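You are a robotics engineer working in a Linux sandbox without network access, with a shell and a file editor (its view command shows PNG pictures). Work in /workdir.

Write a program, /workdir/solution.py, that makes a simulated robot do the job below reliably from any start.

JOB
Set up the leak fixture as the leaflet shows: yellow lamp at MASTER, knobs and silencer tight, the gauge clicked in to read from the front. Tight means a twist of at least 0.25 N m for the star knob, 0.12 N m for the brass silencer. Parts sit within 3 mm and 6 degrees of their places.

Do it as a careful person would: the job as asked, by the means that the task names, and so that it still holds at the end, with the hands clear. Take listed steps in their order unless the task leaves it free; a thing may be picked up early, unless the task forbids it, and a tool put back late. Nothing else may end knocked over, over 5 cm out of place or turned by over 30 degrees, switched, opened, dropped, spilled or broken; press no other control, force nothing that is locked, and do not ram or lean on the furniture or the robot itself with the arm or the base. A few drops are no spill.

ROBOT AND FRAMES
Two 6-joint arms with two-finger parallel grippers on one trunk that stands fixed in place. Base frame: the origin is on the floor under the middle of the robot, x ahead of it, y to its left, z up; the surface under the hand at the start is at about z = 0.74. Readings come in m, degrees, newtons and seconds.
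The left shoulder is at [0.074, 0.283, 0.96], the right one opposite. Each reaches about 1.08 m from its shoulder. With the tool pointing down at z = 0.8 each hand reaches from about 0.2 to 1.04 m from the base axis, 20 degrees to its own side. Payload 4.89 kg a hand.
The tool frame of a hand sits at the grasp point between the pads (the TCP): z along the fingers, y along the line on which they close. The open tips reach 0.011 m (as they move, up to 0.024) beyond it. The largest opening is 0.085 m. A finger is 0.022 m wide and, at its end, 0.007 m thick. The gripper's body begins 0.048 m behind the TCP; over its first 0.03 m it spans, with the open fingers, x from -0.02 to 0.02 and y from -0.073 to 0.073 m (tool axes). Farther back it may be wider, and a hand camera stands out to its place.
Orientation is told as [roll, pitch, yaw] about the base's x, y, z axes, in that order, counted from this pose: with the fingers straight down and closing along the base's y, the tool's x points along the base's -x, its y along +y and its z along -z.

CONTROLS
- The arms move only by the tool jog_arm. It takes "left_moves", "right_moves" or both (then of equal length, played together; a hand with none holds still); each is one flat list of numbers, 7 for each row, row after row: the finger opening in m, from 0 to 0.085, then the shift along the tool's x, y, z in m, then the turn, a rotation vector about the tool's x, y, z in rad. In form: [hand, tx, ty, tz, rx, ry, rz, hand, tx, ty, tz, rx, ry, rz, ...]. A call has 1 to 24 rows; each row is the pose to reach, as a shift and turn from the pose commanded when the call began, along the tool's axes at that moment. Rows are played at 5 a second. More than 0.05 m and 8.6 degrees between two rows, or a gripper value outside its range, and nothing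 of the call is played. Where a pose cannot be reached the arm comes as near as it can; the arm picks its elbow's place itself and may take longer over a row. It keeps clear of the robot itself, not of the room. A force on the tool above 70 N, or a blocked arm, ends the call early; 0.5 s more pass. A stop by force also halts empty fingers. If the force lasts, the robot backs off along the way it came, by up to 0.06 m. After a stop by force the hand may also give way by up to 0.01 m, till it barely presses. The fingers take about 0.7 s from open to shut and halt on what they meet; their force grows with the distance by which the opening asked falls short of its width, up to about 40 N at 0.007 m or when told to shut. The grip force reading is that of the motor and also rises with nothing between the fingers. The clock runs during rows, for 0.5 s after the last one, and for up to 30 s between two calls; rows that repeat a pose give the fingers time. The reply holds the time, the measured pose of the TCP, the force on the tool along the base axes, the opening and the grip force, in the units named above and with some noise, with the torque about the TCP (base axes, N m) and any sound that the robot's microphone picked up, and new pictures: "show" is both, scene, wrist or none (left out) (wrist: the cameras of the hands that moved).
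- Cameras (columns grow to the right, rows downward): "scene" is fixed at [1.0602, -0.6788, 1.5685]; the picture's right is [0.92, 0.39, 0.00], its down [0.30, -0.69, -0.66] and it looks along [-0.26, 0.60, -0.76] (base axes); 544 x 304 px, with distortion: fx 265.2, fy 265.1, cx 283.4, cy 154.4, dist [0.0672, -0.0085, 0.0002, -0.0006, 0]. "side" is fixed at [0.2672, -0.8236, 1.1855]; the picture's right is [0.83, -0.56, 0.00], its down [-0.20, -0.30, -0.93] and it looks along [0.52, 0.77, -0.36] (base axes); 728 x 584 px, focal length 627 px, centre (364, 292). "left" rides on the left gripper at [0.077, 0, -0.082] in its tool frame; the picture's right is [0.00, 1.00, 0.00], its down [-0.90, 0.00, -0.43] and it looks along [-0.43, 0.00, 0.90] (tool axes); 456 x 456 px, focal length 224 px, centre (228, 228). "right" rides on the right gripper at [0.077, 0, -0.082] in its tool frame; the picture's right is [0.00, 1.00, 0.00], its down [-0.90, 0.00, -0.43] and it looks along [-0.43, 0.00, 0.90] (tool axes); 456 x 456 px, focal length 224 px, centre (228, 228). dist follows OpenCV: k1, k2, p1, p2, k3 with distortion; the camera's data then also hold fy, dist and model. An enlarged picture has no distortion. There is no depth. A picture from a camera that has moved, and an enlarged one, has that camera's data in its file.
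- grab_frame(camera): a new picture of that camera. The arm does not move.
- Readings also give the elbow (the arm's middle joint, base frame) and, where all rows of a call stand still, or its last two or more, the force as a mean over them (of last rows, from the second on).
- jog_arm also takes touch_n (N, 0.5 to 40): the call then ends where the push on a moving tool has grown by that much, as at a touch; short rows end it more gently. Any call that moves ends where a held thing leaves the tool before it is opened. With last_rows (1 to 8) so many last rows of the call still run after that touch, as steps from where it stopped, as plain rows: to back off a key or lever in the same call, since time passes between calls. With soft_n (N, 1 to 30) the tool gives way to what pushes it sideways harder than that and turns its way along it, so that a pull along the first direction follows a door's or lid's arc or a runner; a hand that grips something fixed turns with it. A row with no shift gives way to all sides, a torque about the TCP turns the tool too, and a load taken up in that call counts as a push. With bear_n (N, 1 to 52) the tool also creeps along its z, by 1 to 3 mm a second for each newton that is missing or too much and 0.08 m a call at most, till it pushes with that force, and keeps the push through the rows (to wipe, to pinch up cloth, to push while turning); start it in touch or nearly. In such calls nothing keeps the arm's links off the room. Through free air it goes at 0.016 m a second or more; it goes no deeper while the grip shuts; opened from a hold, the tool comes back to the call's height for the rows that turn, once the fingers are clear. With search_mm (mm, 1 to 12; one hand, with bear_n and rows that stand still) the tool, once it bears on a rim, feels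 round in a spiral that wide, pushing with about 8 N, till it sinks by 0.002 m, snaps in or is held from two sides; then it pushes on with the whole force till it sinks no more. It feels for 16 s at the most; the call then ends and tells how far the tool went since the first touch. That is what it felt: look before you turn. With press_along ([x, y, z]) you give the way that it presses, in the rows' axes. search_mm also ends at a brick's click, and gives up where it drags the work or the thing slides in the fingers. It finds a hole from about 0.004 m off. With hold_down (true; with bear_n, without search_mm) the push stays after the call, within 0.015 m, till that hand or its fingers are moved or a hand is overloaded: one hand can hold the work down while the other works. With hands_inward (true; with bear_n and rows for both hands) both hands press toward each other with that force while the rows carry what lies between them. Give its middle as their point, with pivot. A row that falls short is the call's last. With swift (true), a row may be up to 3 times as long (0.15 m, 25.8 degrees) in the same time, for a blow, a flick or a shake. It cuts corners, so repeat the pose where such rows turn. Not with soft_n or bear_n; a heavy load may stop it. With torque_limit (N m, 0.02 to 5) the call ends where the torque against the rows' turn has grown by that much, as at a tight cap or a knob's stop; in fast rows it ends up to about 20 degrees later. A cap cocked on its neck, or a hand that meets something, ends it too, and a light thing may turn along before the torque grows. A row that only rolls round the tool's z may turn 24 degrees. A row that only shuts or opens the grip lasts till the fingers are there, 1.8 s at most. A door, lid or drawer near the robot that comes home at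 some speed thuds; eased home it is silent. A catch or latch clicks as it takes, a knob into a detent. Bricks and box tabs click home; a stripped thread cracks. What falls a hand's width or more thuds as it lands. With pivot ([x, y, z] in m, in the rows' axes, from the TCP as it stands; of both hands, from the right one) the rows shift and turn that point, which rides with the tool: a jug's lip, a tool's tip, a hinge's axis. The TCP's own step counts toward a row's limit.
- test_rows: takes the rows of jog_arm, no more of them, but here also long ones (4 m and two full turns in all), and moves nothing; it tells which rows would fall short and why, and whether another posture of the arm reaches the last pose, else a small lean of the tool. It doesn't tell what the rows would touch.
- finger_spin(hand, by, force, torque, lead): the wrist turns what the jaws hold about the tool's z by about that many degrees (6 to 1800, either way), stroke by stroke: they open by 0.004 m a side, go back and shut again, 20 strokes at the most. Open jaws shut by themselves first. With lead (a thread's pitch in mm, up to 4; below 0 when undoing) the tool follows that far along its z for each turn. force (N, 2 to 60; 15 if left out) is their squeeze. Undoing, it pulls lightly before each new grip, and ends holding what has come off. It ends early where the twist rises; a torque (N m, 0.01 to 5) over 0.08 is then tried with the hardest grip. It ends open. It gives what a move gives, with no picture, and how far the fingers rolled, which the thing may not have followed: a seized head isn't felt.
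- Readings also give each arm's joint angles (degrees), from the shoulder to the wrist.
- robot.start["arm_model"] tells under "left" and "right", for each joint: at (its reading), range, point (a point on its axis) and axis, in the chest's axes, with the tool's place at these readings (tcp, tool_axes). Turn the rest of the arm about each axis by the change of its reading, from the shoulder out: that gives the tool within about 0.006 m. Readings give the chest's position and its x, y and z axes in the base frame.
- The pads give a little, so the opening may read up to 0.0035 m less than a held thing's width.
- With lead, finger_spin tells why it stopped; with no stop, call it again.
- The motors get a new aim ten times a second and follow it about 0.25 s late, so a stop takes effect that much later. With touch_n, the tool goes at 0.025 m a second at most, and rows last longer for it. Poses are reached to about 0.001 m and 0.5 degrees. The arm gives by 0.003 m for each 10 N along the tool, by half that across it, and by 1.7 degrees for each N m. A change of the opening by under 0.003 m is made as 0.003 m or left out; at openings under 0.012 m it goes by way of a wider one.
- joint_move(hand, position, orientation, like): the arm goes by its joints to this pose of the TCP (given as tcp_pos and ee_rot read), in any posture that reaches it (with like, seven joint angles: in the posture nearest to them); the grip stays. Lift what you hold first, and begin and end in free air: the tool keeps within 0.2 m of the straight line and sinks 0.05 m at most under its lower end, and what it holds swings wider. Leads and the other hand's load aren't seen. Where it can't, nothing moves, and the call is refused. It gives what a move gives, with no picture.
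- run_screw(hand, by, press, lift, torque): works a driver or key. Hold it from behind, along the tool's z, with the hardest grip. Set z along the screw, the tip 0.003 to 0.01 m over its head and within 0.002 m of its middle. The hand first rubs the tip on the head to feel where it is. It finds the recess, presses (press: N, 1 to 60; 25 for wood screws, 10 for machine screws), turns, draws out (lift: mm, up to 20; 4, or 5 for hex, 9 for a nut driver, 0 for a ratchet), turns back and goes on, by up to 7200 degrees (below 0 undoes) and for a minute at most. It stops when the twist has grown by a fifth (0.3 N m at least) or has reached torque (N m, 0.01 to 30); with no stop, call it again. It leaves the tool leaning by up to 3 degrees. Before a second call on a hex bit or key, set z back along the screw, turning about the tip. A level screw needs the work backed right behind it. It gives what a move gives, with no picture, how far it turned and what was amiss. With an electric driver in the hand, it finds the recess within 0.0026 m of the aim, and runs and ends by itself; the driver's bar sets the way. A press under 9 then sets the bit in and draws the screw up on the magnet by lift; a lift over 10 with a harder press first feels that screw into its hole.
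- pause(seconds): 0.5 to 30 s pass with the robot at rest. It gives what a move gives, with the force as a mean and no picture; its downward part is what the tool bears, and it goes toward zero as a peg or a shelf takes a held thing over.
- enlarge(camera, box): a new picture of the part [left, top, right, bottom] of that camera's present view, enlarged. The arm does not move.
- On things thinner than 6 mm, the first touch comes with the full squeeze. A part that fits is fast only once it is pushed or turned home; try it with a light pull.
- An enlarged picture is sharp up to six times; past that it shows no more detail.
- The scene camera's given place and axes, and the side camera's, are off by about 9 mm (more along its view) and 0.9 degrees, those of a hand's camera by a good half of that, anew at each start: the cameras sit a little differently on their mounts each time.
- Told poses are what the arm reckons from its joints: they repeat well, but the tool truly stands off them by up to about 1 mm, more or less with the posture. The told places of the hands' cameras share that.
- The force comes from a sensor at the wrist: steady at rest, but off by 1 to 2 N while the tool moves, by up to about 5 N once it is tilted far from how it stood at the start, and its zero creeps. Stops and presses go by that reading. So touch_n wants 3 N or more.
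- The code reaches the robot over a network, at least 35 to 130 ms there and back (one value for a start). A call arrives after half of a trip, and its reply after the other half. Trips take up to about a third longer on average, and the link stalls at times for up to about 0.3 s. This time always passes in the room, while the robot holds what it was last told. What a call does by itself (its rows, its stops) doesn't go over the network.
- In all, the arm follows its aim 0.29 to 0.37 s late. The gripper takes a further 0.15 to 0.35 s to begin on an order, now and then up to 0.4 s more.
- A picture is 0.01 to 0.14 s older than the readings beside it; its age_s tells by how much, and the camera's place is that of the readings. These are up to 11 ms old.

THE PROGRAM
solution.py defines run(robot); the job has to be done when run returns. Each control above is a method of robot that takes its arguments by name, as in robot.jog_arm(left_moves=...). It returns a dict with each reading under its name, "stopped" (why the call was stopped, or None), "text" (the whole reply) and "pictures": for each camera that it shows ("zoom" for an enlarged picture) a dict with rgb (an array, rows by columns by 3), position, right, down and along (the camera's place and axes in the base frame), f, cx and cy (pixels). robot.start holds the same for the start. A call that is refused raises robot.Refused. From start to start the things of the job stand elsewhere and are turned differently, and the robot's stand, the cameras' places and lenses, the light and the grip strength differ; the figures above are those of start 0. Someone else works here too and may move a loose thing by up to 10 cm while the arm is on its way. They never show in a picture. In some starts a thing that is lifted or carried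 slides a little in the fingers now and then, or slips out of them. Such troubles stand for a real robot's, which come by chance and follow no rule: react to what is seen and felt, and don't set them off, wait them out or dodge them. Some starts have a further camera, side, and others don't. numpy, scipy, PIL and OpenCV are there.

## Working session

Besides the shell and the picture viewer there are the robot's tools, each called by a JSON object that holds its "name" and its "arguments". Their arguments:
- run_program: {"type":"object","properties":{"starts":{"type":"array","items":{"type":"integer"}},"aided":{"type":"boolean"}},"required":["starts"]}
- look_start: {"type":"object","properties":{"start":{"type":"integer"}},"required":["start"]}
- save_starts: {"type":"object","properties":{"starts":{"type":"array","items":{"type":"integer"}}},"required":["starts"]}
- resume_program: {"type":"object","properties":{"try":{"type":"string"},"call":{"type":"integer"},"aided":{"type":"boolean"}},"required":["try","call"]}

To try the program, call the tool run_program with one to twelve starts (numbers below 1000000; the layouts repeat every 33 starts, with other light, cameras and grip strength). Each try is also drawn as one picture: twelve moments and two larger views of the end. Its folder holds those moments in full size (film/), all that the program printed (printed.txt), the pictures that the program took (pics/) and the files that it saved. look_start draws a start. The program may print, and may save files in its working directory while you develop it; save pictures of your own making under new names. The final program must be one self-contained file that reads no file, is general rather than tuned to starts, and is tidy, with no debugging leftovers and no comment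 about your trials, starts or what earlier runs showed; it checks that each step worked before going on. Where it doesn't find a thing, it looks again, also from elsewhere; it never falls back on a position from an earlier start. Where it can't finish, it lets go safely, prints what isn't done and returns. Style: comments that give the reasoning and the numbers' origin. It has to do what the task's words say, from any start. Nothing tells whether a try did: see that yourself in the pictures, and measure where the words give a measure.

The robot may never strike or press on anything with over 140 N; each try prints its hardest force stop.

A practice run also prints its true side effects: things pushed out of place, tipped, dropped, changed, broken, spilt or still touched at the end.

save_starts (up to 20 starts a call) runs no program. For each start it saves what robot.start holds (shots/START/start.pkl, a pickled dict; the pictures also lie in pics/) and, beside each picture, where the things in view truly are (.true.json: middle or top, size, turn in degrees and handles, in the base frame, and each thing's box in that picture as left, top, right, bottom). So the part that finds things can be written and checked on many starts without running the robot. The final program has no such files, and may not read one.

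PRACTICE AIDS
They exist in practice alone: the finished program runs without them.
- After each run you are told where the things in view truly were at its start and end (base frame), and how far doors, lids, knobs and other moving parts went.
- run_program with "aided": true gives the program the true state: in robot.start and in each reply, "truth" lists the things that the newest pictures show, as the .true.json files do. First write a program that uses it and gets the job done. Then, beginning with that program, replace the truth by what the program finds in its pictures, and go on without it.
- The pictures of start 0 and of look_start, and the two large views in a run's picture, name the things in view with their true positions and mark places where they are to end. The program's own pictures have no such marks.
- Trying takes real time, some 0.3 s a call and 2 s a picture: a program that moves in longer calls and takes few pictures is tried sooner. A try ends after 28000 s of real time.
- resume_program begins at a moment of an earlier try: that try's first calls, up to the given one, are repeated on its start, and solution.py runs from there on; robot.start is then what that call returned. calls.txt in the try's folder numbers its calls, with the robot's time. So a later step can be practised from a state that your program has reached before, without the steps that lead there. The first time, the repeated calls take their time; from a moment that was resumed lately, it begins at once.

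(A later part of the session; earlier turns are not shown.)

```bash
cd /workdir/dev && cat b_see.py c_shapes.py
```

```text
# ---------------------------------------------------------------- seeing: shapes fitted to edges

# Mixes of red, green and blue in which a thing is brighter than what lies round it, with the power to
# which the values are raised first. Blur widens bright things, and 1.45 puts their edges back where they
# belong; a power near 0 compares colours by their ratios, so that shade and shadows drop out.
CHANNELS = {'light': (.33, .34, .33, 1.45), 'dark': (-.33, -.34, -.33, 1.45), 'metal': (1, -1, 0, 1.45),
            'brass': (1, 0, -1, 1.45), 'pale': (0, 0, 1, 1), 'grey': (1, 0, 0, 1), 'warm': (1, 0, -1, .2),
            'red': (1, -1, 0, .5), 'blue': (-.5, -.5, 1, .2), 'black': (.8, -1, 0, .1)}
BENCH_COLOUR = np.array([0.61, 1, 0.82])

# The bench map: square cells over all that the hands can reach.
CELL, MAP_CORNER, MAP_SIZE = 2 * MM, np.array([0.38, -0.72]), (430, 720)
WHOLE_MAP = np.s_[0:MAP_SIZE[0], 0:MAP_SIZE[1]]
MAP_X, MAP_Y = MAP_CORNER[:, None, None] + CELL * np.indices(MAP_SIZE)


def cell_place(row, column):
    return MAP_CORNER + CELL * np.array([row, column])


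def cells(points):
    index = np.rint((np.asarray(points)[..., :2] - MAP_CORNER) / CELL).astype(int)
    return tuple(np.clip(index[..., k], 0, MAP_SIZE[k] - 1) for k in (0, 1))


def disc(radius, z, x=0.0, y=0.0, corners=36):
    angle = np.arange(corners) * 2 * np.pi / corners
    return np.stack([x + radius * np.cos(angle), y + radius * np.sin(angle), z + 0 * angle], 1) * MM


def turned(*profile, **where):
    """A convex turned body from (radius, height) pairs in mm."""
    return np.concatenate([disc(radius, z, **where) for radius, z in profile])


def box(xs, ys, zs):
    return np.array([(x, y, z) for x in xs for y in ys for z in zs], float) * MM


def hand_blocks(opening):
    """The gripper as convex blocks in the tool frame, measured on side views of it."""
    half, tip = opening / 2 / MM, tip_depth(opening) / MM
    blocks = [box((-20, 20), (-42, 42), (-115, -72)), box((-15, 15), (-24, 24), (-72, -48)),
              box((-55, 40), (-38, 38), (-250, -92)), box((60, 101), (-22, 22), (-128, -90))]
    for side in (-1, 1):
        def block(width, ys, zs):
            return box((-width / 2, width / 2), [side * y for y in ys], zs)
        blocks += [block(22, (half, half + 7), (tip - 38, tip)),
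                   block(16, (half + 7, half + 14), (tip - 42, tip - 6)),
                   np.r_[block(28, (half, half + 18), [tip - 39]), block(36, (half, half + 33), [tip - 47]),
                         block(40, (8, 66 + half / 6), [-85])]]
    return blocks


class View:
    """One picture of a hand's camera, with the hand's state when it was taken."""

    def __init__(self, picture, arm):
        self.arm, self.hand, self.opening = arm, arm.pose, arm.width
        self.rgb = picture['rgb'].astype(np.float32)
        self.focal = np.array([picture['f'], picture.get('fy', picture['f'])])
        self.centre = np.array([picture['cx'], picture['cy']])
        self.told = shift(*picture['position'])
        axes = np.array([picture['right'], picture['down'], picture['along']]).T
        self.told[:3, :3] = Rotation.from_matrix(axes).as_matrix()
        self.zoom = picture['f'] / 224
        self.layers = {}

    def camera(self):
        return self.told @ self.arm.mount

    def pixels(self, points):
        """Where points given in the camera's frame appear."""
        xy = points[..., :2] / np.maximum(points[..., 2:], 0.005)
        return self.centre + self.focal * xy

    def project(self, points):
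        return self.pixels(apply(inv(self.camera()), points))

    def from_above(self, image, height, area):
        """The image redrawn on the cells of the bench map, as if all it shows lay at this height."""
        to_camera = inv(self.camera()) @ shift(*cell_place(area[0].start, area[1].start), height)
        lens = np.array([[self.focal[0], 0, self.centre[0] - 0.5], [0, self.focal[1], self.centre[1] - 0.5], [0, 0, 1]])
        warp = lens @ (to_camera[:3, [1, 0, 3]] * [CELL, CELL, 1])
        rows, columns = (np.arange(part.stop - part.start) for part in area)
        ahead = warp[2, 0] * columns + warp[2, 1] * rows[:, None] + warp[2, 2] > 0.02
        flat = cv2.warpPerspective(image, warp, ahead.shape[::-1], flags=cv2.INTER_LINEAR | cv2.WARP_INVERSE_MAP)
        return flat * ahead

    def colour(self, name):
        """Mask of the unhidden pixels of one colour; the green bench sets white balance and exposure."""
        if 'colours' not in self.layers:
            red, green, blue = self.rgb.transpose(2, 0, 1)
            bench = (green > 1.25 * red) & (green > 1.05 * blue) & (green > 40)
            gain = BENCH_COLOUR / (np.median(self.rgb[bench], 0) if bench.mean() > 0.02 else 125 * BENCH_COLOUR)
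            hue, depth, light = cv2.cvtColor(np.float32(self.rgb * gain), cv2.COLOR_RGB2HSV).transpose(2, 0, 1)
            bench = (abs(hue - 152) < 30) & (depth > 0.22) & (light > 0.2)
            self.layers['colours'] = {
                'any': light >= 0, 'bench': bench,
                'blue': (abs(hue - 220) < 25) & (depth > 0.45),
                'red': (abs(wrap(hue - 3)) < 22) & (depth > 0.35),
                'gold': (abs(hue - 46) < 19) & (depth > 0.42) & (light > 0.3),
                'pale': ~bench & (depth < 0.42) & (light > 0.95),
                'beige': (abs(hue - 52) < 25) & (abs(depth - 0.3) < 0.15) & (light > 0.6),
                'dark': ~bench & (depth < 0.4) & (light < 0.6),
                'black': ~bench & ((depth < 0.3) & (light < 0.95) | (light < 0.3))}
        return np.float32(self.layers['colours'][name]) * self.unhidden()

    def layer(self, channel):
        if channel not in self.layers:
            *mix, power = CHANNELS[channel]
            light = 128 / power * ((self.rgb + 8) / 128) ** power
            self.layers[channel] = cv2.GaussianBlur(light @ np.float32(mix), (0, 0), 0.7)
        return self.layers[channel]

    def unhidden(self):
        """Mask of the pixels that the hand itself does not cover."""
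        if 'hand' not in self.layers:
            mask = np.ones(self.rgb.shape[:2], np.uint8)
            for block in hand_blocks(self.opening)[:2] + hand_blocks(self.opening)[4:]:
                corners = np.clip(self.project(apply(self.hand, block)), -2e4, 2e4)
                cv2.fillConvexPoly(mask, cv2.convexHull(np.int32(corners)), 0)
            self.layers['hand'] = cv2.erode(mask, np.ones((2 * int(3 * self.zoom) + 1,) * 2, np.uint8))
        return self.layers['hand']

    def shows(self, pixels):
        return sample(self.unhidden(), pixels, cv2.INTER_NEAREST, cv2.BORDER_CONSTANT) > 0


def sample(image, pixels, how=cv2.INTER_LINEAR, border=cv2.BORDER_REPLICATE):
    """The image's values at these places (a pixel's middle lies at its index plus a half)."""
    shape = pixels.shape[:-1]
    grid = np.float32(np.clip(pixels, -3e4, 3e4) - 0.5).reshape(shape[0], -1, 2)
    return cv2.remap(image, grid, None, how, borderMode=border).reshape(shape + image.shape[2:])


def outline(view, pose, shape):
    """Points along the outline that a shape would show: (channel, points, outward normals).

    A shape is a list of (channel, convex pieces); the pieces of one entry make one patch of colour."""
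    to_camera = inv(view.camera()) @ pose
    for channel, pieces in shape:
        hulls = []
        for piece in pieces:
            piece = piece[apply(to_camera, piece)[:, 2] > 0.03]
            if len(piece) < 3 or np.ptp(piece[:, 2]) == 0 and inv(to_camera)[2, 3] < piece[0, 2]:
                continue  # not in front of the camera, or a flat face seen from behind
            pixels = view.pixels(apply(to_camera, piece))
            order = cv2.convexHull(np.float32(pixels), returnPoints=False)[:, 0]
            side = np.roll(pixels[order], -1, 0) - pixels[order]
            length = np.linalg.norm(side, axis=1) + 1e-9
            hulls.append((piece[order], pixels[order], side[:, ::-1] * [1, -1] / length[:, None], length))
        for corners, pixels, normals, length in hulls:
            if length.sum() > 20000:
                continue
            run = np.r_[0, np.cumsum(length)]
            at = np.interp(np.arange(0.5, run[-1], 1.5 * view.zoom ** 0.8 + 0.5), run, np.arange(len(run)))
            index, part = at.astype(int), (at % 1)[:, None]
            points = corners[index] * (1 - part) + np.roll(corners, -1, 0)[index] * part
            seen = view.pixels(apply(to_camera, points))
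            keep = view.shows(seen) if len(seen) else np.zeros(0, bool)
            for _, others, facing, _ in hulls:
                if others is not pixels:
                    keep &= ((seen @ facing.T) - (others * facing).sum(1)).max(1) > 0.5
            if keep.any():
                yield channel, points[keep], normals[index][keep]


def find_edges(layer, pixels, normals, reach):
    """Where along each normal the layer falls most steeply, and how steeply."""
    offsets = np.arange(-reach - 1, reach + 1.01, 0.5)
    lines = pixels[:, None] + offsets[:, None] * normals[:, None]
    beside = normals[:, None, ::-1] * [0.8, -0.8]
    profile = sum(sample(layer, lines + k * beside, cv2.INTER_CUBIC) for k in (-1, 0, 1)) / 3
    fall = profile[:, :-2] - profile[:, 2:]
    best = np.argmax(fall[:, 1:-1], 1) + 1
    before, peak, after = (fall[np.arange(len(best)), best + k] for k in (-1, 0, 1))
    fraction = np.clip((before - after) / 2 / np.minimum(before - 2 * peak + after, -1e-6), -1, 1)
    return offsets[best + 1] + fraction / 2, peak * (peak >= np.maximum(before, after))


def fit_edges(views, shape, place, spread, reach):
    """Moves a shape till its outline lies on the pictures' edges.

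    place(x) gives the shape's pose and sets whatever else the unknowns x stand for; spread is how far
    each unknown may be expected from 0, and reach how far off (m) the outline may lie at first. One more
    unknown takes up the fraction of a pixel by which glare widens an outline all round.
    Returns x and the share of the outline that was found on an edge."""
    spread = np.array([*spread, 0.5])
    scaled, share = np.zeros(len(spread)), 0.0
    for scale in (1, 0.7, 0.45, 0.25, 0.12, 0):
        pose, matches, expected = place((scaled * spread)[:-1]), [], 0
        for view in views:
            found = []
            depth = max(apply(inv(view.camera()), pose[:3, 3])[2], 0.05)
            span = np.clip(max(scale * reach, 0.8 * MM) * view.focal[0] / depth, 1.5, 45)
            for channel, points, normals in outline(view, pose, shape):
                pixels = view.project(apply(pose, points))
                offset, steepness = find_edges(view.layer(channel), pixels, normals, span)
                good = steepness > max(2.5, 0.25 * np.percentile(steepness, 80))
                found.append((points[good], (pixels + offset[:, None] * normals)[good], normals[good]))
                expected += len(points)
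            if found:
                matches.append((view, span / 5, *map(np.concatenate, zip(*found))))
        count = sum(len(match[2]) for match in matches)
        if count < 8:
            return (scaled * spread)[:-1], 0.0
        weight = np.sqrt(count / 15 / len(matches))  # neighbouring edge points err alike: a picture counts as 15

        def misses(scaled):
            *x, glare = scaled * spread
            pose = place(np.array(x))
            return np.concatenate([(((view.project(apply(pose, points)) - edges) * normals).sum(1) + glare) / tolerance
                                   for view, tolerance, points, edges, normals in matches] + [weight * scaled])

        solution = least_squares(misses, scaled, loss=soft_loss(len(scaled)), max_nfev=6)
        scaled = solution.x
        share = np.sum(np.abs(solution.fun[:-len(scaled)]) < 2.5) / expected
    place((scaled * spread)[:-1])
    return (scaled * spread)[:-1], share


def soft_loss(priors):
    """Cauchy loss on the edges, so that wrong matches hardly pull; plain squares on the priors."""
    def loss(z):
        rho = np.array([np.log1p(z), 1 / (1 + z), 0 * z])
        rho[0, -priors:], rho[1, -priors:] = z[-priors:], 1
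        return rho
    return loss


def fit_pose(views, shape, guess, spread, reach):
    """Fits a pose near the guess; spread is in mm and degrees about the guess's own axes (0: fixed)."""
    spread = np.array(spread) * np.repeat([MM, np.pi / 180], 3)
    free = spread > 0

    def place(x):
        vector = np.zeros(6)
        vector[free] = x
        return guess @ twist(vector)

    x, share = fit_edges(views, shape, place, spread[free], reach)
    return place(x), share



# ---------------------------------------------------------------- the kit (mm, measured in close-ups)

def ring_pieces(count=24):
    section = [(24.4, 0.8), (25.2, 0), (28.7, 0), (29.5, 0.8), (29.5, 4.2), (28.7, 5), (25.2, 5), (24.4, 4.2)]
    cuts = np.stack([disc(radius, z, corners=2 * count) for radius, z in section], 1)
    return [np.concatenate([cuts[(2 * k + j) % (2 * count)] for j in range(3)]) for k in range(count)]


# Each part's frame lies in the middle of its underside. The gauge's x points to the top of its dial.
LOBES = [turned((5.8, 10.5), (5.8, 21.4), (3.2, 24), x=x, y=y, corners=16) for x, y, _ in disc(14, 0, corners=6) / MM]
LAMP_BODY, LENS = turned((18.5, 0), (18.5, 23), (17.6, 24)), ('pale', [disc(13.8, 23.5)])
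BAR_BODY = box(range(-128, 129, 16), (-14, 14), (0, 14))
HEXAGON = apply(turn('z', 30), turned((11.6, 6), (11.6, 17.5), corners=6))
SHAPES = {
    'nest': [('warm', [turned((29, 6), (29, 18)), turned((23.7, 18), (23.7, 28.5), (22.8, 29.5))])],
    'ring': [('red', ring_pieces())],
    'yellow lamp': [('warm', [LAMP_BODY]), LENS],
    'black lamp': [('black', [LAMP_BODY]), LENS],
    'bell': [('blue', [turned((29, 25), (29, 30))]), ('grey', [disc(8, 36)])],
    'bar': [('black', [BAR_BODY]), ('dark', [disc(5, 14, x=-112), disc(5, 14, x=112)])],
    'knob': [('red', LOBES + [turned((16.3, 10.5), (16.3, 21.4), (13.7, 24))])],
    'gauge': [('black', [turned((21, 22), (21, 41), (20.2, 42))]), ('light', [disc(18.9, 42)])],
    'silencer': [('warm', [turned((6, 0), (6, 6)), HEXAGON, turned((8.8, 17.5), (6, 37), (5, 38))])],
    'holder': [('light', [box((-60, 60), (-25, 25), (0, 20))])],
}

# The plate's frame lies in the middle of its top face, x to the back and y towards MASTER and GAUGE.
PLATE_TOP = BENCH + 22 * MM
PLATE = [('metal', [box((-50, 50), (-215, 215), [0])]),
         ('dark', [turned((4, 0), (3.8, 0.8), x=x, y=y, corners=16) for x in (-38, 38) for y in (-203, 203)]),
         ('brass', [box((-47.5, -33.5), (17, 73), [0]), turned((9, 0), (9, 22), y=175)])]
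PLATE_BODY = [box((-50, 50), (-215, 215), (-22, 0)), box((50, 64), (-214, -196), (-22, -4)),  # with the hose's nipple
              disc(9, 22, y=175), disc(11, 12, y=-175),                                       # coupler and port
              *[disc(radius, z, y=y) for radius, z in ((8, 53), (4, 74)) for y in (-112, 112)]]  # posts and studs

# The light strips on the open fingers' sides, in the tool frame, as far as they have dark all round them.
STRIPS = [('light', [box([11], (44 * side, 49.1 * side), (-26.7, 1)) for side in (-1, 1)])]

# width: between the pads; floor: lowest the finger tips may go, so that they clear what the part stands on or
# goes into; entry: how deep it goes onto or into its place; levels: where it may stand above the bench
# (on the seal rest, in the holder); corners: its symmetry, 0 for round.
Kind = namedtuple('Kind', 'width height floor entry levels corners colour')
KINDS = {
    'nest': Kind(58, 29.5, 8, 6, [0], 0, 'beige'),
    'ring': Kind(5, 5, 0.6, 11.5, [12, 0], 0, 'red'),
    'yellow lamp': Kind(37, 26, 13, 11.5, [0], 0, 'gold'),
    'black lamp': Kind(37, 26, 13, 11.5, [0], 0, 'dark'),
    'bell': Kind(58, 36, 8, 21, [0], 0, 'blue'),
    'bar': Kind(28, 14, 1.5, 21, [0], 2, 'dark'),
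    'knob': Kind(37, 24, 9, 6.5, [0], 6, 'red'),
    'gauge': Kind(42, 42, 21, 14, [6, 0], 0, 'dark'),
    'silencer': Kind(22, 38, 7.5, 5.5, [14, 0], 6, 'gold'),
}
FLAT = ('ring', 'bar')  # either face of these may be up

# The leaflet's steps: what goes where (y and z on the plate). Each height is that of the stack below it.
STEPS = [('nest', 45, -6), ('nest', -45, -6), ('ring', -45, 12), ('ring', 45, 12),
         ('yellow lamp', 45, 12), ('black lamp', -45, 12), ('bell', 45, 17), ('bell', -45, 17),
         ('bar', 0, 53), ('knob', 112, 67), ('knob', -112, 67), ('gauge', 175, 8), ('silencer', -175, 6)]

# Pitch and travel from the first bite to the seat (mm), and the twist aimed at (N m): half as much again
# as is asked, since the reading is noisy.
Thread = namedtuple('Thread', 'pitch travel aim')
THREADS = {'knob': Thread(1.25, 5.8, 0.40), 'silencer': Thread(1.25, 3.6, 0.20)}
```

```bash
cd /workdir/dev && cat d_find.py
```

```text
# ---------------------------------------------------------------- finding things by their colours

def band(inner, outer):
    return lambda x, y: (np.hypot(x, y) >= inner) & (np.hypot(x, y) <= outer)


def frame(length, width, inner=None):
    """A rectangle, or only the rim that lies more than `inner` outside of it (10 mm wide)."""
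    def inside(x, y, grow):
        return (abs(x) <= length / 2 + grow) & (abs(y) <= width / 2 + grow)
    return lambda x, y: inside(x, y, 0) if inner is None else inside(x, y, inner + 10) & ~inside(x, y, inner)


# What each thing looks like from above: (colour, height over the bench in mm, zone, share of the zone
# that has this colour). A share below 0 stands for the part of the zone that has any other colour.
LOOKS = {
    'plate': [('bench', 22, frame(96, 426), -0.95), ('pale', 22, frame(96, 426), 0.6),
              ('bench', 10, frame(100, 430, 10), 0.8), ('gold', 22, lambda x, y: frame(22, 56)(x + 40, y - 45), 0.3)],
    'holder': [('bench', 20, frame(116, 46), -0.95), ('pale', 20, frame(116, 46), 0.6),
               ('bench', 10, frame(120, 50, 5), 0.7)],
    'bar': [('black', 12, frame(250, 22), 0.9), ('black', 7, frame(256, 28, 5), -0.9)],
    'bell': [('blue', 29, band(11, 26), 0.9), ('blue', 29, band(33, 39), -0.9)],
    'nest': [('pale', 22, band(0, 26), 0.9), ('pale', 18, band(35, 41), -0.85)],
    'ring': [('red', 14, band(25, 29.5), 0.7), ('red', 14, band(0, 18), -0.95)],
    'knob': [('red', 21, band(0, 15), 0.95), ('red', 21, band(25, 31), -0.9)],
    'yellow lamp': [('gold', 20, band(14, 19), 0.7), ('pale', 25, band(4, 11), 0.7), ('gold', 15, band(27, 33), -0.9)],
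    'black lamp': [('black', 22, band(15, 19), 0.6), ('pale', 25, band(4, 11), 0.7), ('black', 15, band(27, 33), -0.8)],
    'gauge': [('pale', 45, band(0, 16), 0.8), ('black', 35, band(19, 25), 0.3), ('pale', 40, band(20, 24), -0.6)],
    'silencer': [('gold', 24, band(0, 8), 0.7), ('gold', 24, band(24, 30), -0.9)],
}
LIKELY = 0.6  # a thing in plain view scores about 1, the bare bench 0
YAWS = {'plate': range(-12, 13, 2), 'holder': range(0, 180, 10), 'bar': range(0, 180, 4)}


def likeness(views, name, area):
    """How well the thing's looks fit at each cell of the area (0 to about 1), and at which yaw."""
    layers = [[sum(view.from_above(view.colour(which), BENCH + height * MM, area) for view in views)
               for which in (colour, 'any')] for colour, height, _, _ in LOOKS[name]]
    reach = {'plate': 120, 'bar': 74, 'holder': 42}.get(name, 21)
    x, y = np.mgrid[-reach:reach + 1, -reach:reach + 1] * CELL / MM
    scores, yaws = [], YAWS.get(name, [0])
    for yaw in yaws:
        cos, sin = np.cos(np.radians(yaw)), np.sin(np.radians(yaw))
        score = 1
        for (_, _, zone, share), (coloured, seen) in zip(LOOKS[name], layers):
            kernel = np.float32(zone(x * cos + y * sin, y * cos - x * sin))
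            hits = (coloured if share > 0 else seen - coloured) / np.maximum(seen, 0.5)
            hits, seen = (cv2.filter2D(image, -1, kernel / kernel.sum(), borderType=cv2.BORDER_CONSTANT)
                          for image in (hits, np.minimum(seen, 1)))
            ratio = hits / np.maximum(seen, 0.7) / abs(share)
            score = score * np.minimum(ratio, 0.8 + 0.2 * ratio)
        scores.append(score)
    return np.max(scores, 0), np.array(yaws)[np.argmax(scores, 0)]


def area_round(point, radius):
    (top, bottom), (left, right) = cells([point[:2] - radius, point[:2] + radius])
    return np.s_[top:bottom + 1, left:right + 1]


def paint(image, points, value, grow=0.0):
    """Fills the cells under a convex body, and `grow` beyond it."""
    corners = cv2.convexHull(np.int32((points[:, 1::-1] - MAP_CORNER[::-1]) / CELL * 8))
    cv2.fillConvexPoly(image, corners, value, shift=3)
    if grow:
        cv2.polylines(image, [corners], True, value, int(2 * grow / CELL), shift=3)


def widened(image, radius):
    size = 2 * int(round(radius / CELL)) + 1
    return cv2.dilate(image, cv2.getStructuringElement(cv2.MORPH_ELLIPSE, (size, size)))


class Thing:
    def __init__(self, name, pose):
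        self.name, self.pose, self.loose = name, pose, True

    def pieces(self):
        return [apply(self.pose, piece) for _, pieces in SHAPES[self.name] for piece in pieces]

    def points(self):
        return np.concatenate(self.pieces())

    def middle(self):
        return apply(self.pose, [0, 0, KINDS[self.name].height * MM / 2 if self.name in KINDS else 0])

    def radius(self):
        return np.linalg.norm(self.points() - self.middle(), axis=1).max()


class Bench:
    """Where everything is: the plate, the parts, and the heights of whatever else stands on the bench."""

    MARGINS = (2 * MM, 5 * MM, 9 * MM, 14 * MM)

    def __init__(self, views, plate):
        self.plate, self.things = [apply(plate, piece) for piece in PLATE_BODY], []
        # A column is solid up to the first level at which some camera sees the green bench through it.
        levels = np.array([2, 7, 13, 21, 31, 44, 60, 80, 105, 135, 170, 215, 270]) * MM
        self.clutter, solid = np.zeros(MAP_SIZE, np.float32), np.ones(MAP_SIZE, bool)
        greens = [cv2.erode(view.colour('bench'), np.ones((2, 2))) for view in views]
        for level, above in zip(levels, levels[1:]):
            for view, green in zip(views, greens):
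                solid &= view.from_above(green, BENCH + level, WHOLE_MAP) < 0.9
            self.clutter[solid] = above
        top = np.zeros(MAP_SIZE, np.uint8)
        cv2.fillConvexPoly(top, cv2.convexHull(cv2.findNonZero(
            cv2.erode(np.uint8(self.clutter == 0), np.ones((15, 15))))), 1)
        self.clutter *= widened(top, 0.014)
        self.explain(self.plate[0], 0)
        # The box, the bin and the leaflet are both tall and wide; no part is looked for on them.
        bulky = widened(1 - widened(np.uint8(self.clutter < 0.07), 0.04), 0.04)
        self.open = (1 - widened(1 - top, 0.03)) & (1 - bulky) & (np.hypot(MAP_X - 0.06, abs(MAP_Y) - 0.42) < 1.06)
        self.mistakes = []  # where a close look has shown a patch of colour to be something else

    def explain(self, points, level):
        """Takes a known thing, with the strip of bench that it hides, out of the clutter."""
        cap = np.ones(MAP_SIZE, np.float32)
        paint(cap, points, level, 0.014)
        np.minimum(self.clutter, cap, out=self.clutter)

    def search(self, views, name, part=None, radius=0.12):
        """The likeliest place for one more thing of this name, or for a known part that has moved by up to the
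        radius, and how likely it is."""
        free, area = self.open.copy(), WHOLE_MAP
        if part:
            x, y, _ = part.middle()
            free &= np.hypot(MAP_X - x, MAP_Y - y) < radius
            area = area_round(part.middle(), radius + part.radius() + 0.02)
        for piece in self.plate[:2]:
            paint(free, piece, 0, 4 * MM)
        for thing in self.things:
            if thing is not part and {thing.name, name} not in ({'holder', 'gauge'}, {'holder', 'silencer'}):
                paint(free, thing.points(), 0, 0.015 if thing.name == name else 4 * MM)
        score, yaws = likeness(views, name, area)
        score *= free[area]
        row, column = np.unravel_index(score.argmax(), score.shape)
        level = KINDS[name].levels[0] * MM if name in KINDS else 0
        place = cell_place(row + area[0].start, column + area[1].start)
        return shift(*place, BENCH + level) @ turn('z', yaws[row, column]), score[row, column]

    def refresh(self, view):
        """Follows the loose things that are no longer where this picture should show them."""
        for thing in self.things:
            if thing.loose and thing.name in KINDS and view.shows(view.project(thing.points())).mean() > 0.7:
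                there = self.search([view], thing.name, thing, 0.01)[1]
                pose, score = self.search([view], thing.name, thing) if there < 0.4 else (None, 0)
                if score > max(LIKELY, 2 * there):
                    note('moved', thing.name, thing.pose[:3, 3], pose[:3, 3], there, score)
                    thing.pose = pose

    def stray(self, view, name, near, radius):
        """The middle of a patch of the part's colour that nothing known accounts for, the nearer the better.
        It is given at the height of `near`; None if there is no such patch within the radius."""
        colour = KINDS[name].colour
        known = [apply(view.arm.plate, piece) for piece in PLATE[2][1] if colour == 'gold']
        known += [thing.points() for thing in self.things
                  if (KINDS[thing.name].colour if thing.name in KINDS else 'beige') == colour]
        mask = view.colour(colour)
        for points in known:
            if apply(inv(view.camera()), points)[:, 2].min() > 0.03:
                hull = cv2.convexHull(np.int32(view.project(points)))
                cv2.polylines(cv2.fillConvexPoly(mask, hull, 0), [hull], True, 0, 7)
        patches = view.from_above(cv2.erode(mask, np.ones((2, 2))), near[2], WHOLE_MAP) * self.open
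        for place in self.mistakes:
            patches[area_round(place, 0.03)] = 0
        blur = 0.7 * Thing(name, np.eye(4)).radius()
        area = cv2.GaussianBlur(np.float32(patches), (0, 0), blur / CELL) * 2 * np.pi * blur ** 2
        distance = np.hypot(MAP_X - near[0], MAP_Y - near[1])
        peaks = (area == widened(area, 0.006)) & (area > 1e-4) & (distance < radius)  # the silencer shows 4 cm2
        best = np.unravel_index(np.argmax(peaks * np.minimum(area, 5e-4) / (distance + 0.03)), MAP_SIZE)
        return np.array([*cell_place(*best), near[2]]) if peaks.any() else None

    def add(self, name, pose):
        self.things.append(Thing(name, pose))
        points = apply(pose, disc(18, 0)) if name == 'silencer' else self.things[-1].points()  # it may be lying
        self.explain(points, pose[2, 3] - BENCH if name == 'ring' else 0)
        return self.things[-1]

    def heights(self, *without):
        """Height maps of all but these parts, widened by each of the margins."""
        pieces = self.plate + [piece for thing in self.things if thing not in without for piece in thing.pieces()]
        heights = np.full(MAP_SIZE, BENCH, np.float32)
        for piece in sorted(pieces, key=lambda piece: piece[:, 2].max()):
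            paint(heights, piece, piece[:, 2].max())
        return [widened(np.maximum(heights, self.clutter + BENCH), margin) for margin in self.MARGINS]

    def free_spot(self, part):
        """The roomiest place within easy reach of both hands."""
        taken = np.uint8(self.heights(part)[0] > BENCH + 3 * MM)
        if part.name == 'bar':
            taken = cv2.dilate(taken, np.ones((1, int(0.23 / CELL))))
        room = cv2.distanceTransform(1 - taken, cv2.DIST_L2, 5) * CELL
        score = np.minimum(room, 0.1) - 0.15 * np.hypot(MAP_X - 0.66, MAP_Y)
        score[(MAP_X < 0.52) | (np.hypot(MAP_X - 0.06, abs(MAP_Y) + 0.42) > 0.87)] = -1
        return shift(*cell_place(*np.unravel_index(score.argmax(), MAP_SIZE)), BENCH)


# ---------------------------------------------------------------- measuring by outlines

def fit_plate_and_mount(arm, views, guess):
    """Sets how the arm's camera truly sits and where the plate is. Returns the share of its outline found.

    Errors of the mount turn with the hand while the plate stays, so views from all round tell the two apart.
    The fingers then fix the camera's place exactly, and it is left only to turn about them."""
    bare = copy(views[-1])
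    bare.layers = {'hand': np.ones(bare.rgb.shape[:2], np.uint8)}
    # The mounts are off by about 5 mm and half a degree. The plate's height is freed once the camera's place is known.
    for leeway, height, reach in ((0.005, 1e-6, 0.02), (1e-6, 0.001, 0.004)):
        mount = arm.mount
        pivot = shift(*apply(inv(CAMERA @ mount), np.concatenate(STRIPS[0][1]).mean(0)))

        def plate(x):
            arm.mount = mount @ pivot @ twist(x[4:]) @ inv(pivot)
            return guess @ twist([*x[:3], 0, 0, x[3]])

        def fingers(x):
            arm.mount = mount @ shift(*x)
            return bare.hand

        x, share = fit_edges(views, PLATE, plate, [0.01, 0.01, height, 0.02] + [leeway] * 3 + [0.01] * 3, reach)
        guess = arm.plate = plate(x)
        mount = arm.mount
        note('fingers', *fit_edges([bare], STRIPS, fingers, [0.002] * 3, 0.0025))
        for view in views:
            view.layers.pop('hand', None)
    return share


# The share of its outline that a true fit finds: of any thing, and of a part that stands free on the bench.
SURE, CLEAR = 0.45, 0.68


def lying(place, yaw, kind):
    """The pose of a part that lies on its side with its middle over the place."""
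    return shift(*place[:2], BENCH + kind.width * MM / 2) @ turn('z', yaw) @ turn('y', 90) @ shift(z=-kind.height * MM / 2)


def best_fit(view, name, guesses, spread, reach=0.006):
    """Fits from each guess, and the best of them once more."""
    pose, _ = max((fit_pose([view], SHAPES[name], guess, spread, reach) for guess in guesses), key=lambda fit: fit[1])
    return fit_pose([view], SHAPES[name], pose, spread, reach / 2)


def spun(pose, kind):
    """A six-cornered outline is only found from a guess that is turned nearly right."""
    return [pose @ turn('z', yaw) for yaw in ((0, 20, 40) if kind.corners == 6 else [0])]


def standing_pose(view, part):
    """How a part stands on the bench near where it is thought to be, and the share of its outline found."""
    kind, (x, y, _) = KINDS[part.name], part.middle()
    yaw = yaw_of(part.pose) if part.name == 'bar' else 0
    guesses = [pose for level in kind.levels for pose in spun(shift(x, y, BENCH + level * MM) @ turn('z', yaw), kind)]
    pose, share = best_fit(view, part.name, guesses, (5, 5, 0, 0, 0, 10 * bool(kind.corners)))
    return (with_dial(view, pose) if part.name == 'gauge' else pose), share


def fallen_pose(views, name, spots):
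    """How a part lies, in whatever way and on whatever it has fallen, and the share of its outline found.
    The spots lie on each view's ray to the middle of its colour."""
    kind = KINDS[name]
    rays = [(spot - view.camera()[:3, 3]) / np.linalg.norm(spot - view.camera()[:3, 3]) for view, spot in zip(views, spots)]
    across = [np.eye(3) - np.outer(ray, ray) for ray in rays]
    meeting = np.linalg.solve(sum(across), sum(part @ spot for part, spot in zip(across, spots)))
    middle = np.concatenate(SHAPES[name][0][1]).mean(0)
    shape = [(channel, [piece - middle for piece in pieces]) for channel, pieces in SHAPES[name]]
    if name == 'bar':
        attitudes = product(range(0, 180, 6), (0, -12, 12), [0])
    else:
        leans = (25,) if name == 'ring' else (40, 90, 140)
        attitudes = [(0, 0), (0, 0 if name == 'ring' else 180), *product(range(0, 360, 45), leans)]
        attitudes = [(*attitude, spin) for attitude in attitudes for spin in ((0, 30) if kind.corners else [0])]
    spread = (5, 5, 5, 15, 15, 15 * bool(kind.corners))

    def merit(fit):
        """Of two fits that both lie on edges, the one that explains more of them is the true one."""
        pose, share = fit
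        ends = [disc(kind.width / 4, z) - middle for z in (0, kind.height)]
        if apply(pose, np.concatenate(ends + shape[0][1]))[:, 2].min() < BENCH - 4 * MM:
            return -np.inf
        return (share - 0.3) * sum(len(points) for view in views for _, points, _ in outline(view, pose, shape))

    fits = [fit_pose(views, shape, shift(*meeting) @ turn('z', yaw) @ turn('y', lean) @ turn('z', spin), spread, 0.009)
            for yaw, lean, spin in attitudes]
    pose, share = max((fit_pose(views, shape, pose, spread, 0.004) for pose, _ in sorted(fits, key=merit)[-4:]), key=merit)
    pose = pose @ shift(*-middle)
    return (with_dial(views[-1], pose) if name == 'gauge' else pose), share


def slid_on_bench(view, part):
    """The part's pose measured anew, if it has only been shifted and turned a little about the upright."""
    middle = shift(*part.middle())

    def place(x):
        return middle @ twist([x[0], x[1], 0, 0, 0, x[2]]) @ inv(middle) @ part.pose

    turns = KINDS[part.name].corners or lean_of(part.pose) > 30
    x, share = fit_edges([view], SHAPES[part.name], place, [0.002, 0.002, 0.03 if turns else 1e-6], 0.004)
    return place(x), share


def aloft(name):
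    """A part's shape as seen off the bench: there it casts no close shadow, and the bar's holes show what is behind."""
    return [('dark' if channel == 'black' else channel, pieces) for channel, pieces in SHAPES[name] if channel != 'dark']


def held_pose(view, part):
    """How a held part truly sits. Flat pads only let it move in their own plane; but as they shut, a part with
    corners may turn, and the ring may roll on its wall."""
    hand, part_in_hand = view.hand, inv(view.hand) @ part.pose

    def place(x):
        return hand @ twist([*x[:5], 0]) @ part_in_hand @ twist([0, 0, 0, 0, 0, x[5]])

    sideways, roll = (0.003, 0.1) if part.name == 'ring' else (0.0007, 1e-5)
    spin = 0.2 if KINDS[part.name].corners == 6 else 1e-5
    x, share = fit_edges([view], aloft(part.name), place, [0.003, sideways, 0.003, roll, 0.04, spin], 0.007)
    return place([*x[:5], 0]), share


def apparent_shift(view, part, pose):
    """How far (m) the part would be seen to move if it went to this pose. A picture tells little along its rays."""
    points = part.points()
    before, after = view.project(points), view.project(apply(pose @ inv(part.pose), points))
    depth = apply(inv(view.camera()), points)[:, 2]
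    return np.max(np.linalg.norm(after - before, axis=1) * depth / view.focal[0] * view.shows(before))


def with_dial(view, pose):
    """The gauge's pose turned to its dial. The red needle rests on 0, 135 degrees to the left of the top."""
    rays = np.stack([disc(radius, 42, corners=360) for radius in np.arange(7, 15, 0.5)])
    redness = sample(view.layer('red'), view.project(apply(pose, rays))).mean(0)
    return pose @ turn('z', np.argmax(sum(np.roll(redness, k) for k in range(-2, 3))) - 135)
```

```bash
cd /workdir/dev && cat e_plan.py z_dev.py fast.py
```

```text
# ---------------------------------------------------------------- choosing grips

GAP = 10 * MM  # how much wider than the part the fingers open
SPINS = np.arange(0, 360, 6)
SPUN = np.stack([turn('z', spin) for spin in SPINS])

Hold = namedtuple('Hold', 'pose width cost')  # the hand's pose in the part's frame
Leg = namedtuple('Leg', 'cost arm grip width stop')


def hold_at(point, tilt, aside, width, cost, frame=np.eye(4)):
    """The finger tips' edge goes through the point, `aside` from the middle of the pads (all in mm)."""
    pose = frame @ hand_pose(np.array(point) * MM, 0, tilt) @ shift(x=-aside * MM, z=-tip_depth(width * MM))
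    return Hold(pose, width * MM, cost)


def holds(name, upright=True):
    """The ways to hold a part; each may also be spun about the part's axis."""
    kind, found = KINDS[name], []
    # A tilted hand reaches farther. Its pads (22 mm wide) are set off towards their low corner, where they
    # cover more of the part. The soft ring goes oval between the pads, so that corner pinches its wall.
    tilts = {'ring': (30, -30, 40, -40), 'bar': (0, 15, -15, 25, -25, -35, -45)}
    places = {'ring': [(0, 27.3), (0, -27.3)], 'bar': [(x, 0) for x in (0, 30, -30, 60, -60)]}
    for tilt in tilts.get(name, (0, 10, -10, 20, -20, 30, -30, -40)):
        aside = np.clip(0.3 * tilt, *((-8, 8) if name == 'ring' else (-6, 6)))
        for x, y in places.get(name, [(0, 0)]):
            z = kind.floor + (11 - abs(aside)) * abs(np.sin(np.radians(tilt)))
            found.append(hold_at((x, y, z), tilt, aside, kind.width, abs(tilt) / 15 + abs(x) / 20))
    if not upright and name not in FLAT:
        # Gripped half way between its end and its side, a part can be given a quarter turn with the hand
        # staying above the bench: from its head onto its side, and from its side onto its foot.
        found += [hold_at((0, 0, kind.floor + 3.5), tilt, 0, kind.width, 3) for tilt in (37, 45, -45, -53)]
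        found += [hold_at((0, 0, kind.height - 8.5), tilt, 0, kind.width, 3) for tilt in (135, 143, -135, -127)]
        found += [hold_at((5 * np.sign(tilt), 0, kind.floor + 5), tilt, 0, kind.width, 3) for tilt in (70, 90, 110, -70, -90, -110)]
        if name == 'silencer':  # end to end, to get it away from a wall
            across = shift(z=kind.height * MM / 2) @ turn('x', 90)
            found += [hold_at((0, 0, -7 + abs(tilt) / 8), tilt, aside, kind.height, 3 + abs(tilt) / 20 + abs(aside) / 8, across)
                      for tilt in (0, 20, -20) for aside in (0, 7, -7)]
    return found


@cache
def hand_points(*openings):
    """Points all over the gripper at these openings. All but the fingers count 3 mm longer, to keep clear."""
    points = []
    for opening in openings:
        for number, block in enumerate(hand_blocks(opening)):
            block = block + [0, 0, 0 if number in (4, 5, 7, 8) else 3 * MM]
            for a, b in combinations(block, 2):
                points.append(np.linspace(a, b, int(np.linalg.norm(b - a) / 0.009) + 2))
    points = np.concatenate(points)
    size = np.where(points[:, 2:] > -0.03, 0.002, 0.009)
    return points[np.unique(np.rint(points / size) + 1000 * (size > 0.002), axis=0, return_index=True)[1]]


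def hand_costs(arm, frame, hold, maps, lift=0.04):
    """For each spin, how awkward the hold is on a part at this frame: infinite where it can't be done."""
    poses = frame @ SPUN @ hold.pose
    stretch, roll = arm.posture(raised(poses, lift))
    costs = hold.cost + np.abs(roll) / 180 + np.maximum(stretch - 0.785, 0) / 0.015
    usable = ((stretch < arm.STRETCH) & (np.abs(roll) < arm.ROLL - 4) & (poses[:, 1, 3] * arm.sign > -0.25)
              & (poses[:, 2, 2] < -0.55) & (np.abs(poses[:, 2, 1]) < 0.2))
    costs[~usable] = np.inf
    points = hand_points(hold.width, hold.width + GAP) @ poses[usable, :3, :3].transpose(0, 2, 1) + poses[usable, None, :3, 3]
    under = cells(points)
    for heights, cost in zip(maps, (np.inf, 4, 1.5, 0.7)):
        costs[usable] += np.where((heights[under] > points[..., 2]).any(1), cost, 0)
    return costs


def sweep(costs, degrees):
    """The worst cost met in a clockwise turn by so many degrees from each spin."""
    return np.max([np.roll(costs, k) for k in range(degrees // 6 + 1)], 0)


def seat_costs(arm, name, place, hold, maps):
    """As hand_costs, for the part going into its place on the plate."""
    entry = KINDS[name].entry * MM
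    if name in THREADS:  # it is turned on by 60 degrees before the hand lets go
        return sweep(hand_costs(arm, raised(arm.plate @ place, entry), hold, maps, 0.02), 60)
    if name == 'ring':  # the inner finger stops on the collar
        return hand_costs(arm, raised(arm.plate @ place, entry), hold, maps, 0.015)
    return hand_costs(arm, arm.plate @ place, hold, maps, entry + 0.008)


def turn_costs(name, final):
    """What it costs to set a part down turned by each spin against the frame of its place."""
    if name == 'bar':
        return np.where(SPINS % 180 == 0, 0, np.inf)
    return np.abs(wrap(SPINS)) / 20 + 3 * (SPINS > 0) if name == 'gauge' and final else np.zeros(len(SPINS))


def plan(bench, part, place, arms):
    """The first leg of the easiest way to the place: straight there (stop is None), or by way of a stop on
    the bench, where the other hand takes over or a fallen part is gripped anew."""
    maps, spot, upright = bench.heights(part), bench.free_spot(part), lean_of(part.pose) < 30
    stops = [None, spot @ turn('z', 90)]
    if not upright and part.name not in FLAT:
        stops += [lying(spot[:3, 3], yaw, KINDS[part.name]) for yaw in range(0, 360, 90)]
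    ways = [(arm, hold) for arm in arms for hold in holds(part.name, upright)]
    tables = [np.array([seat_costs(arm, part.name, place, hold, maps) if frame is None else
                        hand_costs(arm, frame, hold, maps) for arm, hold in ways]) for frame in stops + [part.pose]]
    index = np.arange(len(SPINS))
    legs = [Leg(0, None, None, None, None)]
    for table in tables[1:]:
        options = []
        for stop, there, rest in zip(stops, tables, legs):
            total = (table + turn_costs(part.name, False))[:, :, None] + there[:, None, :]
            total += turn_costs(part.name, stop is None)[index - index[:, None]]
            way, spin, _ = np.unravel_index(total.argmin(), total.shape)
            arm, hold = ways[way]
            options.append(Leg(total.min() + 6 + rest.cost, arm, SPUN[spin] @ hold.pose, hold.width, stop))
        legs.append(min(options, key=lambda leg: leg.cost))
    return legs[-1]


def detour(arm, start, goal, taken):
    """How far the middle of a way should bulge out (x, y) to keep over bare bench, where a part that slips
    lands soft and flat."""
    bulges = np.array(list(product(np.arange(-5, 6) * 0.04, repeat=2)))
    t = np.linspace(0, 1, 60)[:, None]
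    ways = start[:2] + (goal[:2] - start[:2]) * t + 4 * t * (1 - t) * bulges[:, None]
    far = np.linalg.norm(ways - arm.base[:2], axis=-1)
    beyond = (far > max(0.85, far[0, 0], far[0, -1])) | (ways[..., 0] < 0.5) | (abs(ways[..., 1] - 0.2 * arm.sign) > 0.42)
    costs = (1 + 4 * taken[cells(ways)] + 20 * beyond)[:, 1:] * np.linalg.norm(np.diff(ways, axis=1), axis=-1)
    return bulges[costs.sum(1).argmin()]


def route(arm, goal, points, heights, low):
    """Rows that take the hand (and these points, in its frame) up, across and down to the goal, 15 mm clear of
    everything. A low route keeps close over the bench."""
    start = arm.pose
    bulge = detour(arm, start[:3, 3], goal[:3, 3], widened(np.uint8(heights > BENCH + 3 * MM), 0.02)) if low else np.zeros(2)
    level = (min if low else max)(start[2, 3], goal[2, 3])
    first, last = (raised(pose, level - pose[2, 3]) for pose in (start, goal))
    way = np.linalg.norm(last[:3, 3] - first[:3, 3])
    poses = [first] + arm.line(first, last, 0.03 * (way + MM) / (way + MM + 4 * np.linalg.norm(bulge)))
    poses = [shift(*4 * t * (1 - t) * bulge) @ pose for t, pose in zip(np.linspace(0, 1, len(poses)), poses)]
    swept = [apply(arm.within_reach(pose), points) for pose in poses]
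    lacks = np.array([max(0, (heights[cells(there)] + 0.015 - there[:, 2]).max()) for there in swept])
    lacks[[0, -1]] = np.maximum(lacks[[0, -1]], [start[2, 3] - level, goal[2, 3] - level])
    # The arm lags and cuts corners, so each height is kept for a row on either side, and left by 25 mm a row.
    rows_apart = abs(np.arange(len(poses)) - np.arange(len(poses))[:, None])
    lifts = (lacks - 0.025 * np.maximum(rows_apart - 1, 0)).max(1)
    poses = [raised(pose, lift) for pose, lift in zip(poses, lifts)]
    return arm.line(start, poses[0], 0.03) + poses + poses[-1:] + arm.line(poses[-1], goal, 0.03)


def plan_turning(bench, part, place, arms):
    """The arm, hold, first spin and length of the longest stroke with which a seated part can be turned."""
    maps, options = bench.heights(part), []
    for arm in arms:
        for hold in holds(part.name):
            costs = hand_costs(arm, arm.plate @ place, hold, maps)
            for degrees in range(12, 169, 12):
                worst = sweep(costs, degrees)
                options.append((worst.min() + 900 / degrees, arm, hold, SPINS[worst.argmin()], degrees))
    cost, *best = min(options, key=lambda option: option[0])
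    if cost == np.inf:
        raise Trouble('there is no room to turn it')
    return best


import pickle, sys
CLOCK = [0]; TRUTH = [None]; CALLS = [0]
NAMES = {'nest': 'nylon nest', 'ring': 'seal ring', 'yellow lamp': 'master marker lamp', 'black lamp': 'marker lamp', 'bell': 'test bell',
         'bar': 'clamp bar', 'knob': 'star knob', 'gauge': 'pressure gauge', 'silencer': 'brass silencer'}
def log(arm):
    r = arm.reply
    CLOCK[0] = r['t']
    if r.get('stopped') or r.get('heard'):
        print(f"   [{r['t']}] {arm.side} p={np.round(arm.pose[:3,3]*1000,1)} w={arm.width*1000:.1f} gf={r[arm.side+'_grip_force']} F={arm.force} M={arm.moment} stop={(r['stopped'] or '')[:90]} heard={r.get('heard')}")
def note(*a):
    if a[0] in ('fingers',) or a[0] == 'holds' and abs(a[1] - a[2]) < 2.2: return
    def f(x):
        if isinstance(x, np.ndarray): return np.array2string(x, precision=4 if a[0] in ('found', 'inspect', 'plate', 'moved', 'hunt') and abs(x).max() < 1.3 else 1, suppress_small=True)
        if isinstance(x, (float, np.floating)): return f'{x:.2f}'
        return str(x)[:60]
    extra = ''
    if a[0] in ('inspect', 'hover', 'in hand', 'check') and TRUTH[0]:
        part = sys._getframe(1).f_locals['part']; m = part.middle()
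        L = sys._getframe(1).f_locals; v = L.get('view')
        c = [t for t in TRUTH[0] if t['name'] == NAMES[part.name]]
        if c:
            t = min(c, key=lambda t: np.linalg.norm(t['centre'] - m))
            extra = f"| truth-believed {np.round((t['centre'] - m) * 1000, 1)} yaw {t['yaw']} tilt {t['tilt']}"
            if v is not None:
                d = {k: x for k, x in vars(v).items() if k not in ('arm', 'layers')}; d['rgb'] = np.uint8(d['rgb'])
                pickle.dump(dict(what=a[0], name=part.name, view=d, side=v.arm.side, pose=part.pose, truth=t, t=CLOCK[0]), open('fit%04d.pkl' % CALLS[0], 'wb'))
    print(f'[{CLOCK[0]}]', *map(f, a), extra)
class Counted:
    def __init__(s, robot): s.r = robot; s.start = robot.start; s.Refused = robot.Refused
    def __getattr__(s, n):
        def call(**k):
            CALLS[0] += 1
            r = getattr(s.r, n)(**k)
            if n in ('enlarge', 'grab_frame'): TRUTH[0] = r.get('truth')
            return r
        return call
_run, _fit = run, Job.fit
def fit(self, name, place):
    if not hasattr(self, 'n'): self.n = 0
    pickle.dump(dict(n=self.n, calls=CALLS[0], arms=[(a.mount, a.plate, a.grip) for a in self.arms], things=[(t.name, t.pose, t.loose) for t in self.bench.things],
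                     bench={k: v for k, v in vars(self.bench).items() if k != 'things'}), open(f'state{self.n}.pkl', 'wb'))
    print('STATE', self.n, 'call', CALLS[0]); self.n += 1
    return _fit(self, name, place)
Job.fit = fit
RESUME = None
def restore(self):
    S = pickle.load(open('/workdir/runs/%s/state%d.pkl' % RESUME, 'rb'))
    self.n, CALLS[0] = S['n'], S['calls']
    for a, x in zip(self.arms, S['arms']): a.mount, a.plate, a.grip = x
    self.bench = Bench.__new__(Bench); vars(self.bench).update(S['bench']); self.bench.things = []
    for n, p, l in S['things']: self.bench.things.append(Thing(n, p)); self.bench.things[-1].loose = l
def run(robot):
    if RESUME: Job.survey = restore; del STEPS[:RESUME[1]]
    _run(Counted(robot))
Job.tighten = lambda *a: None
```

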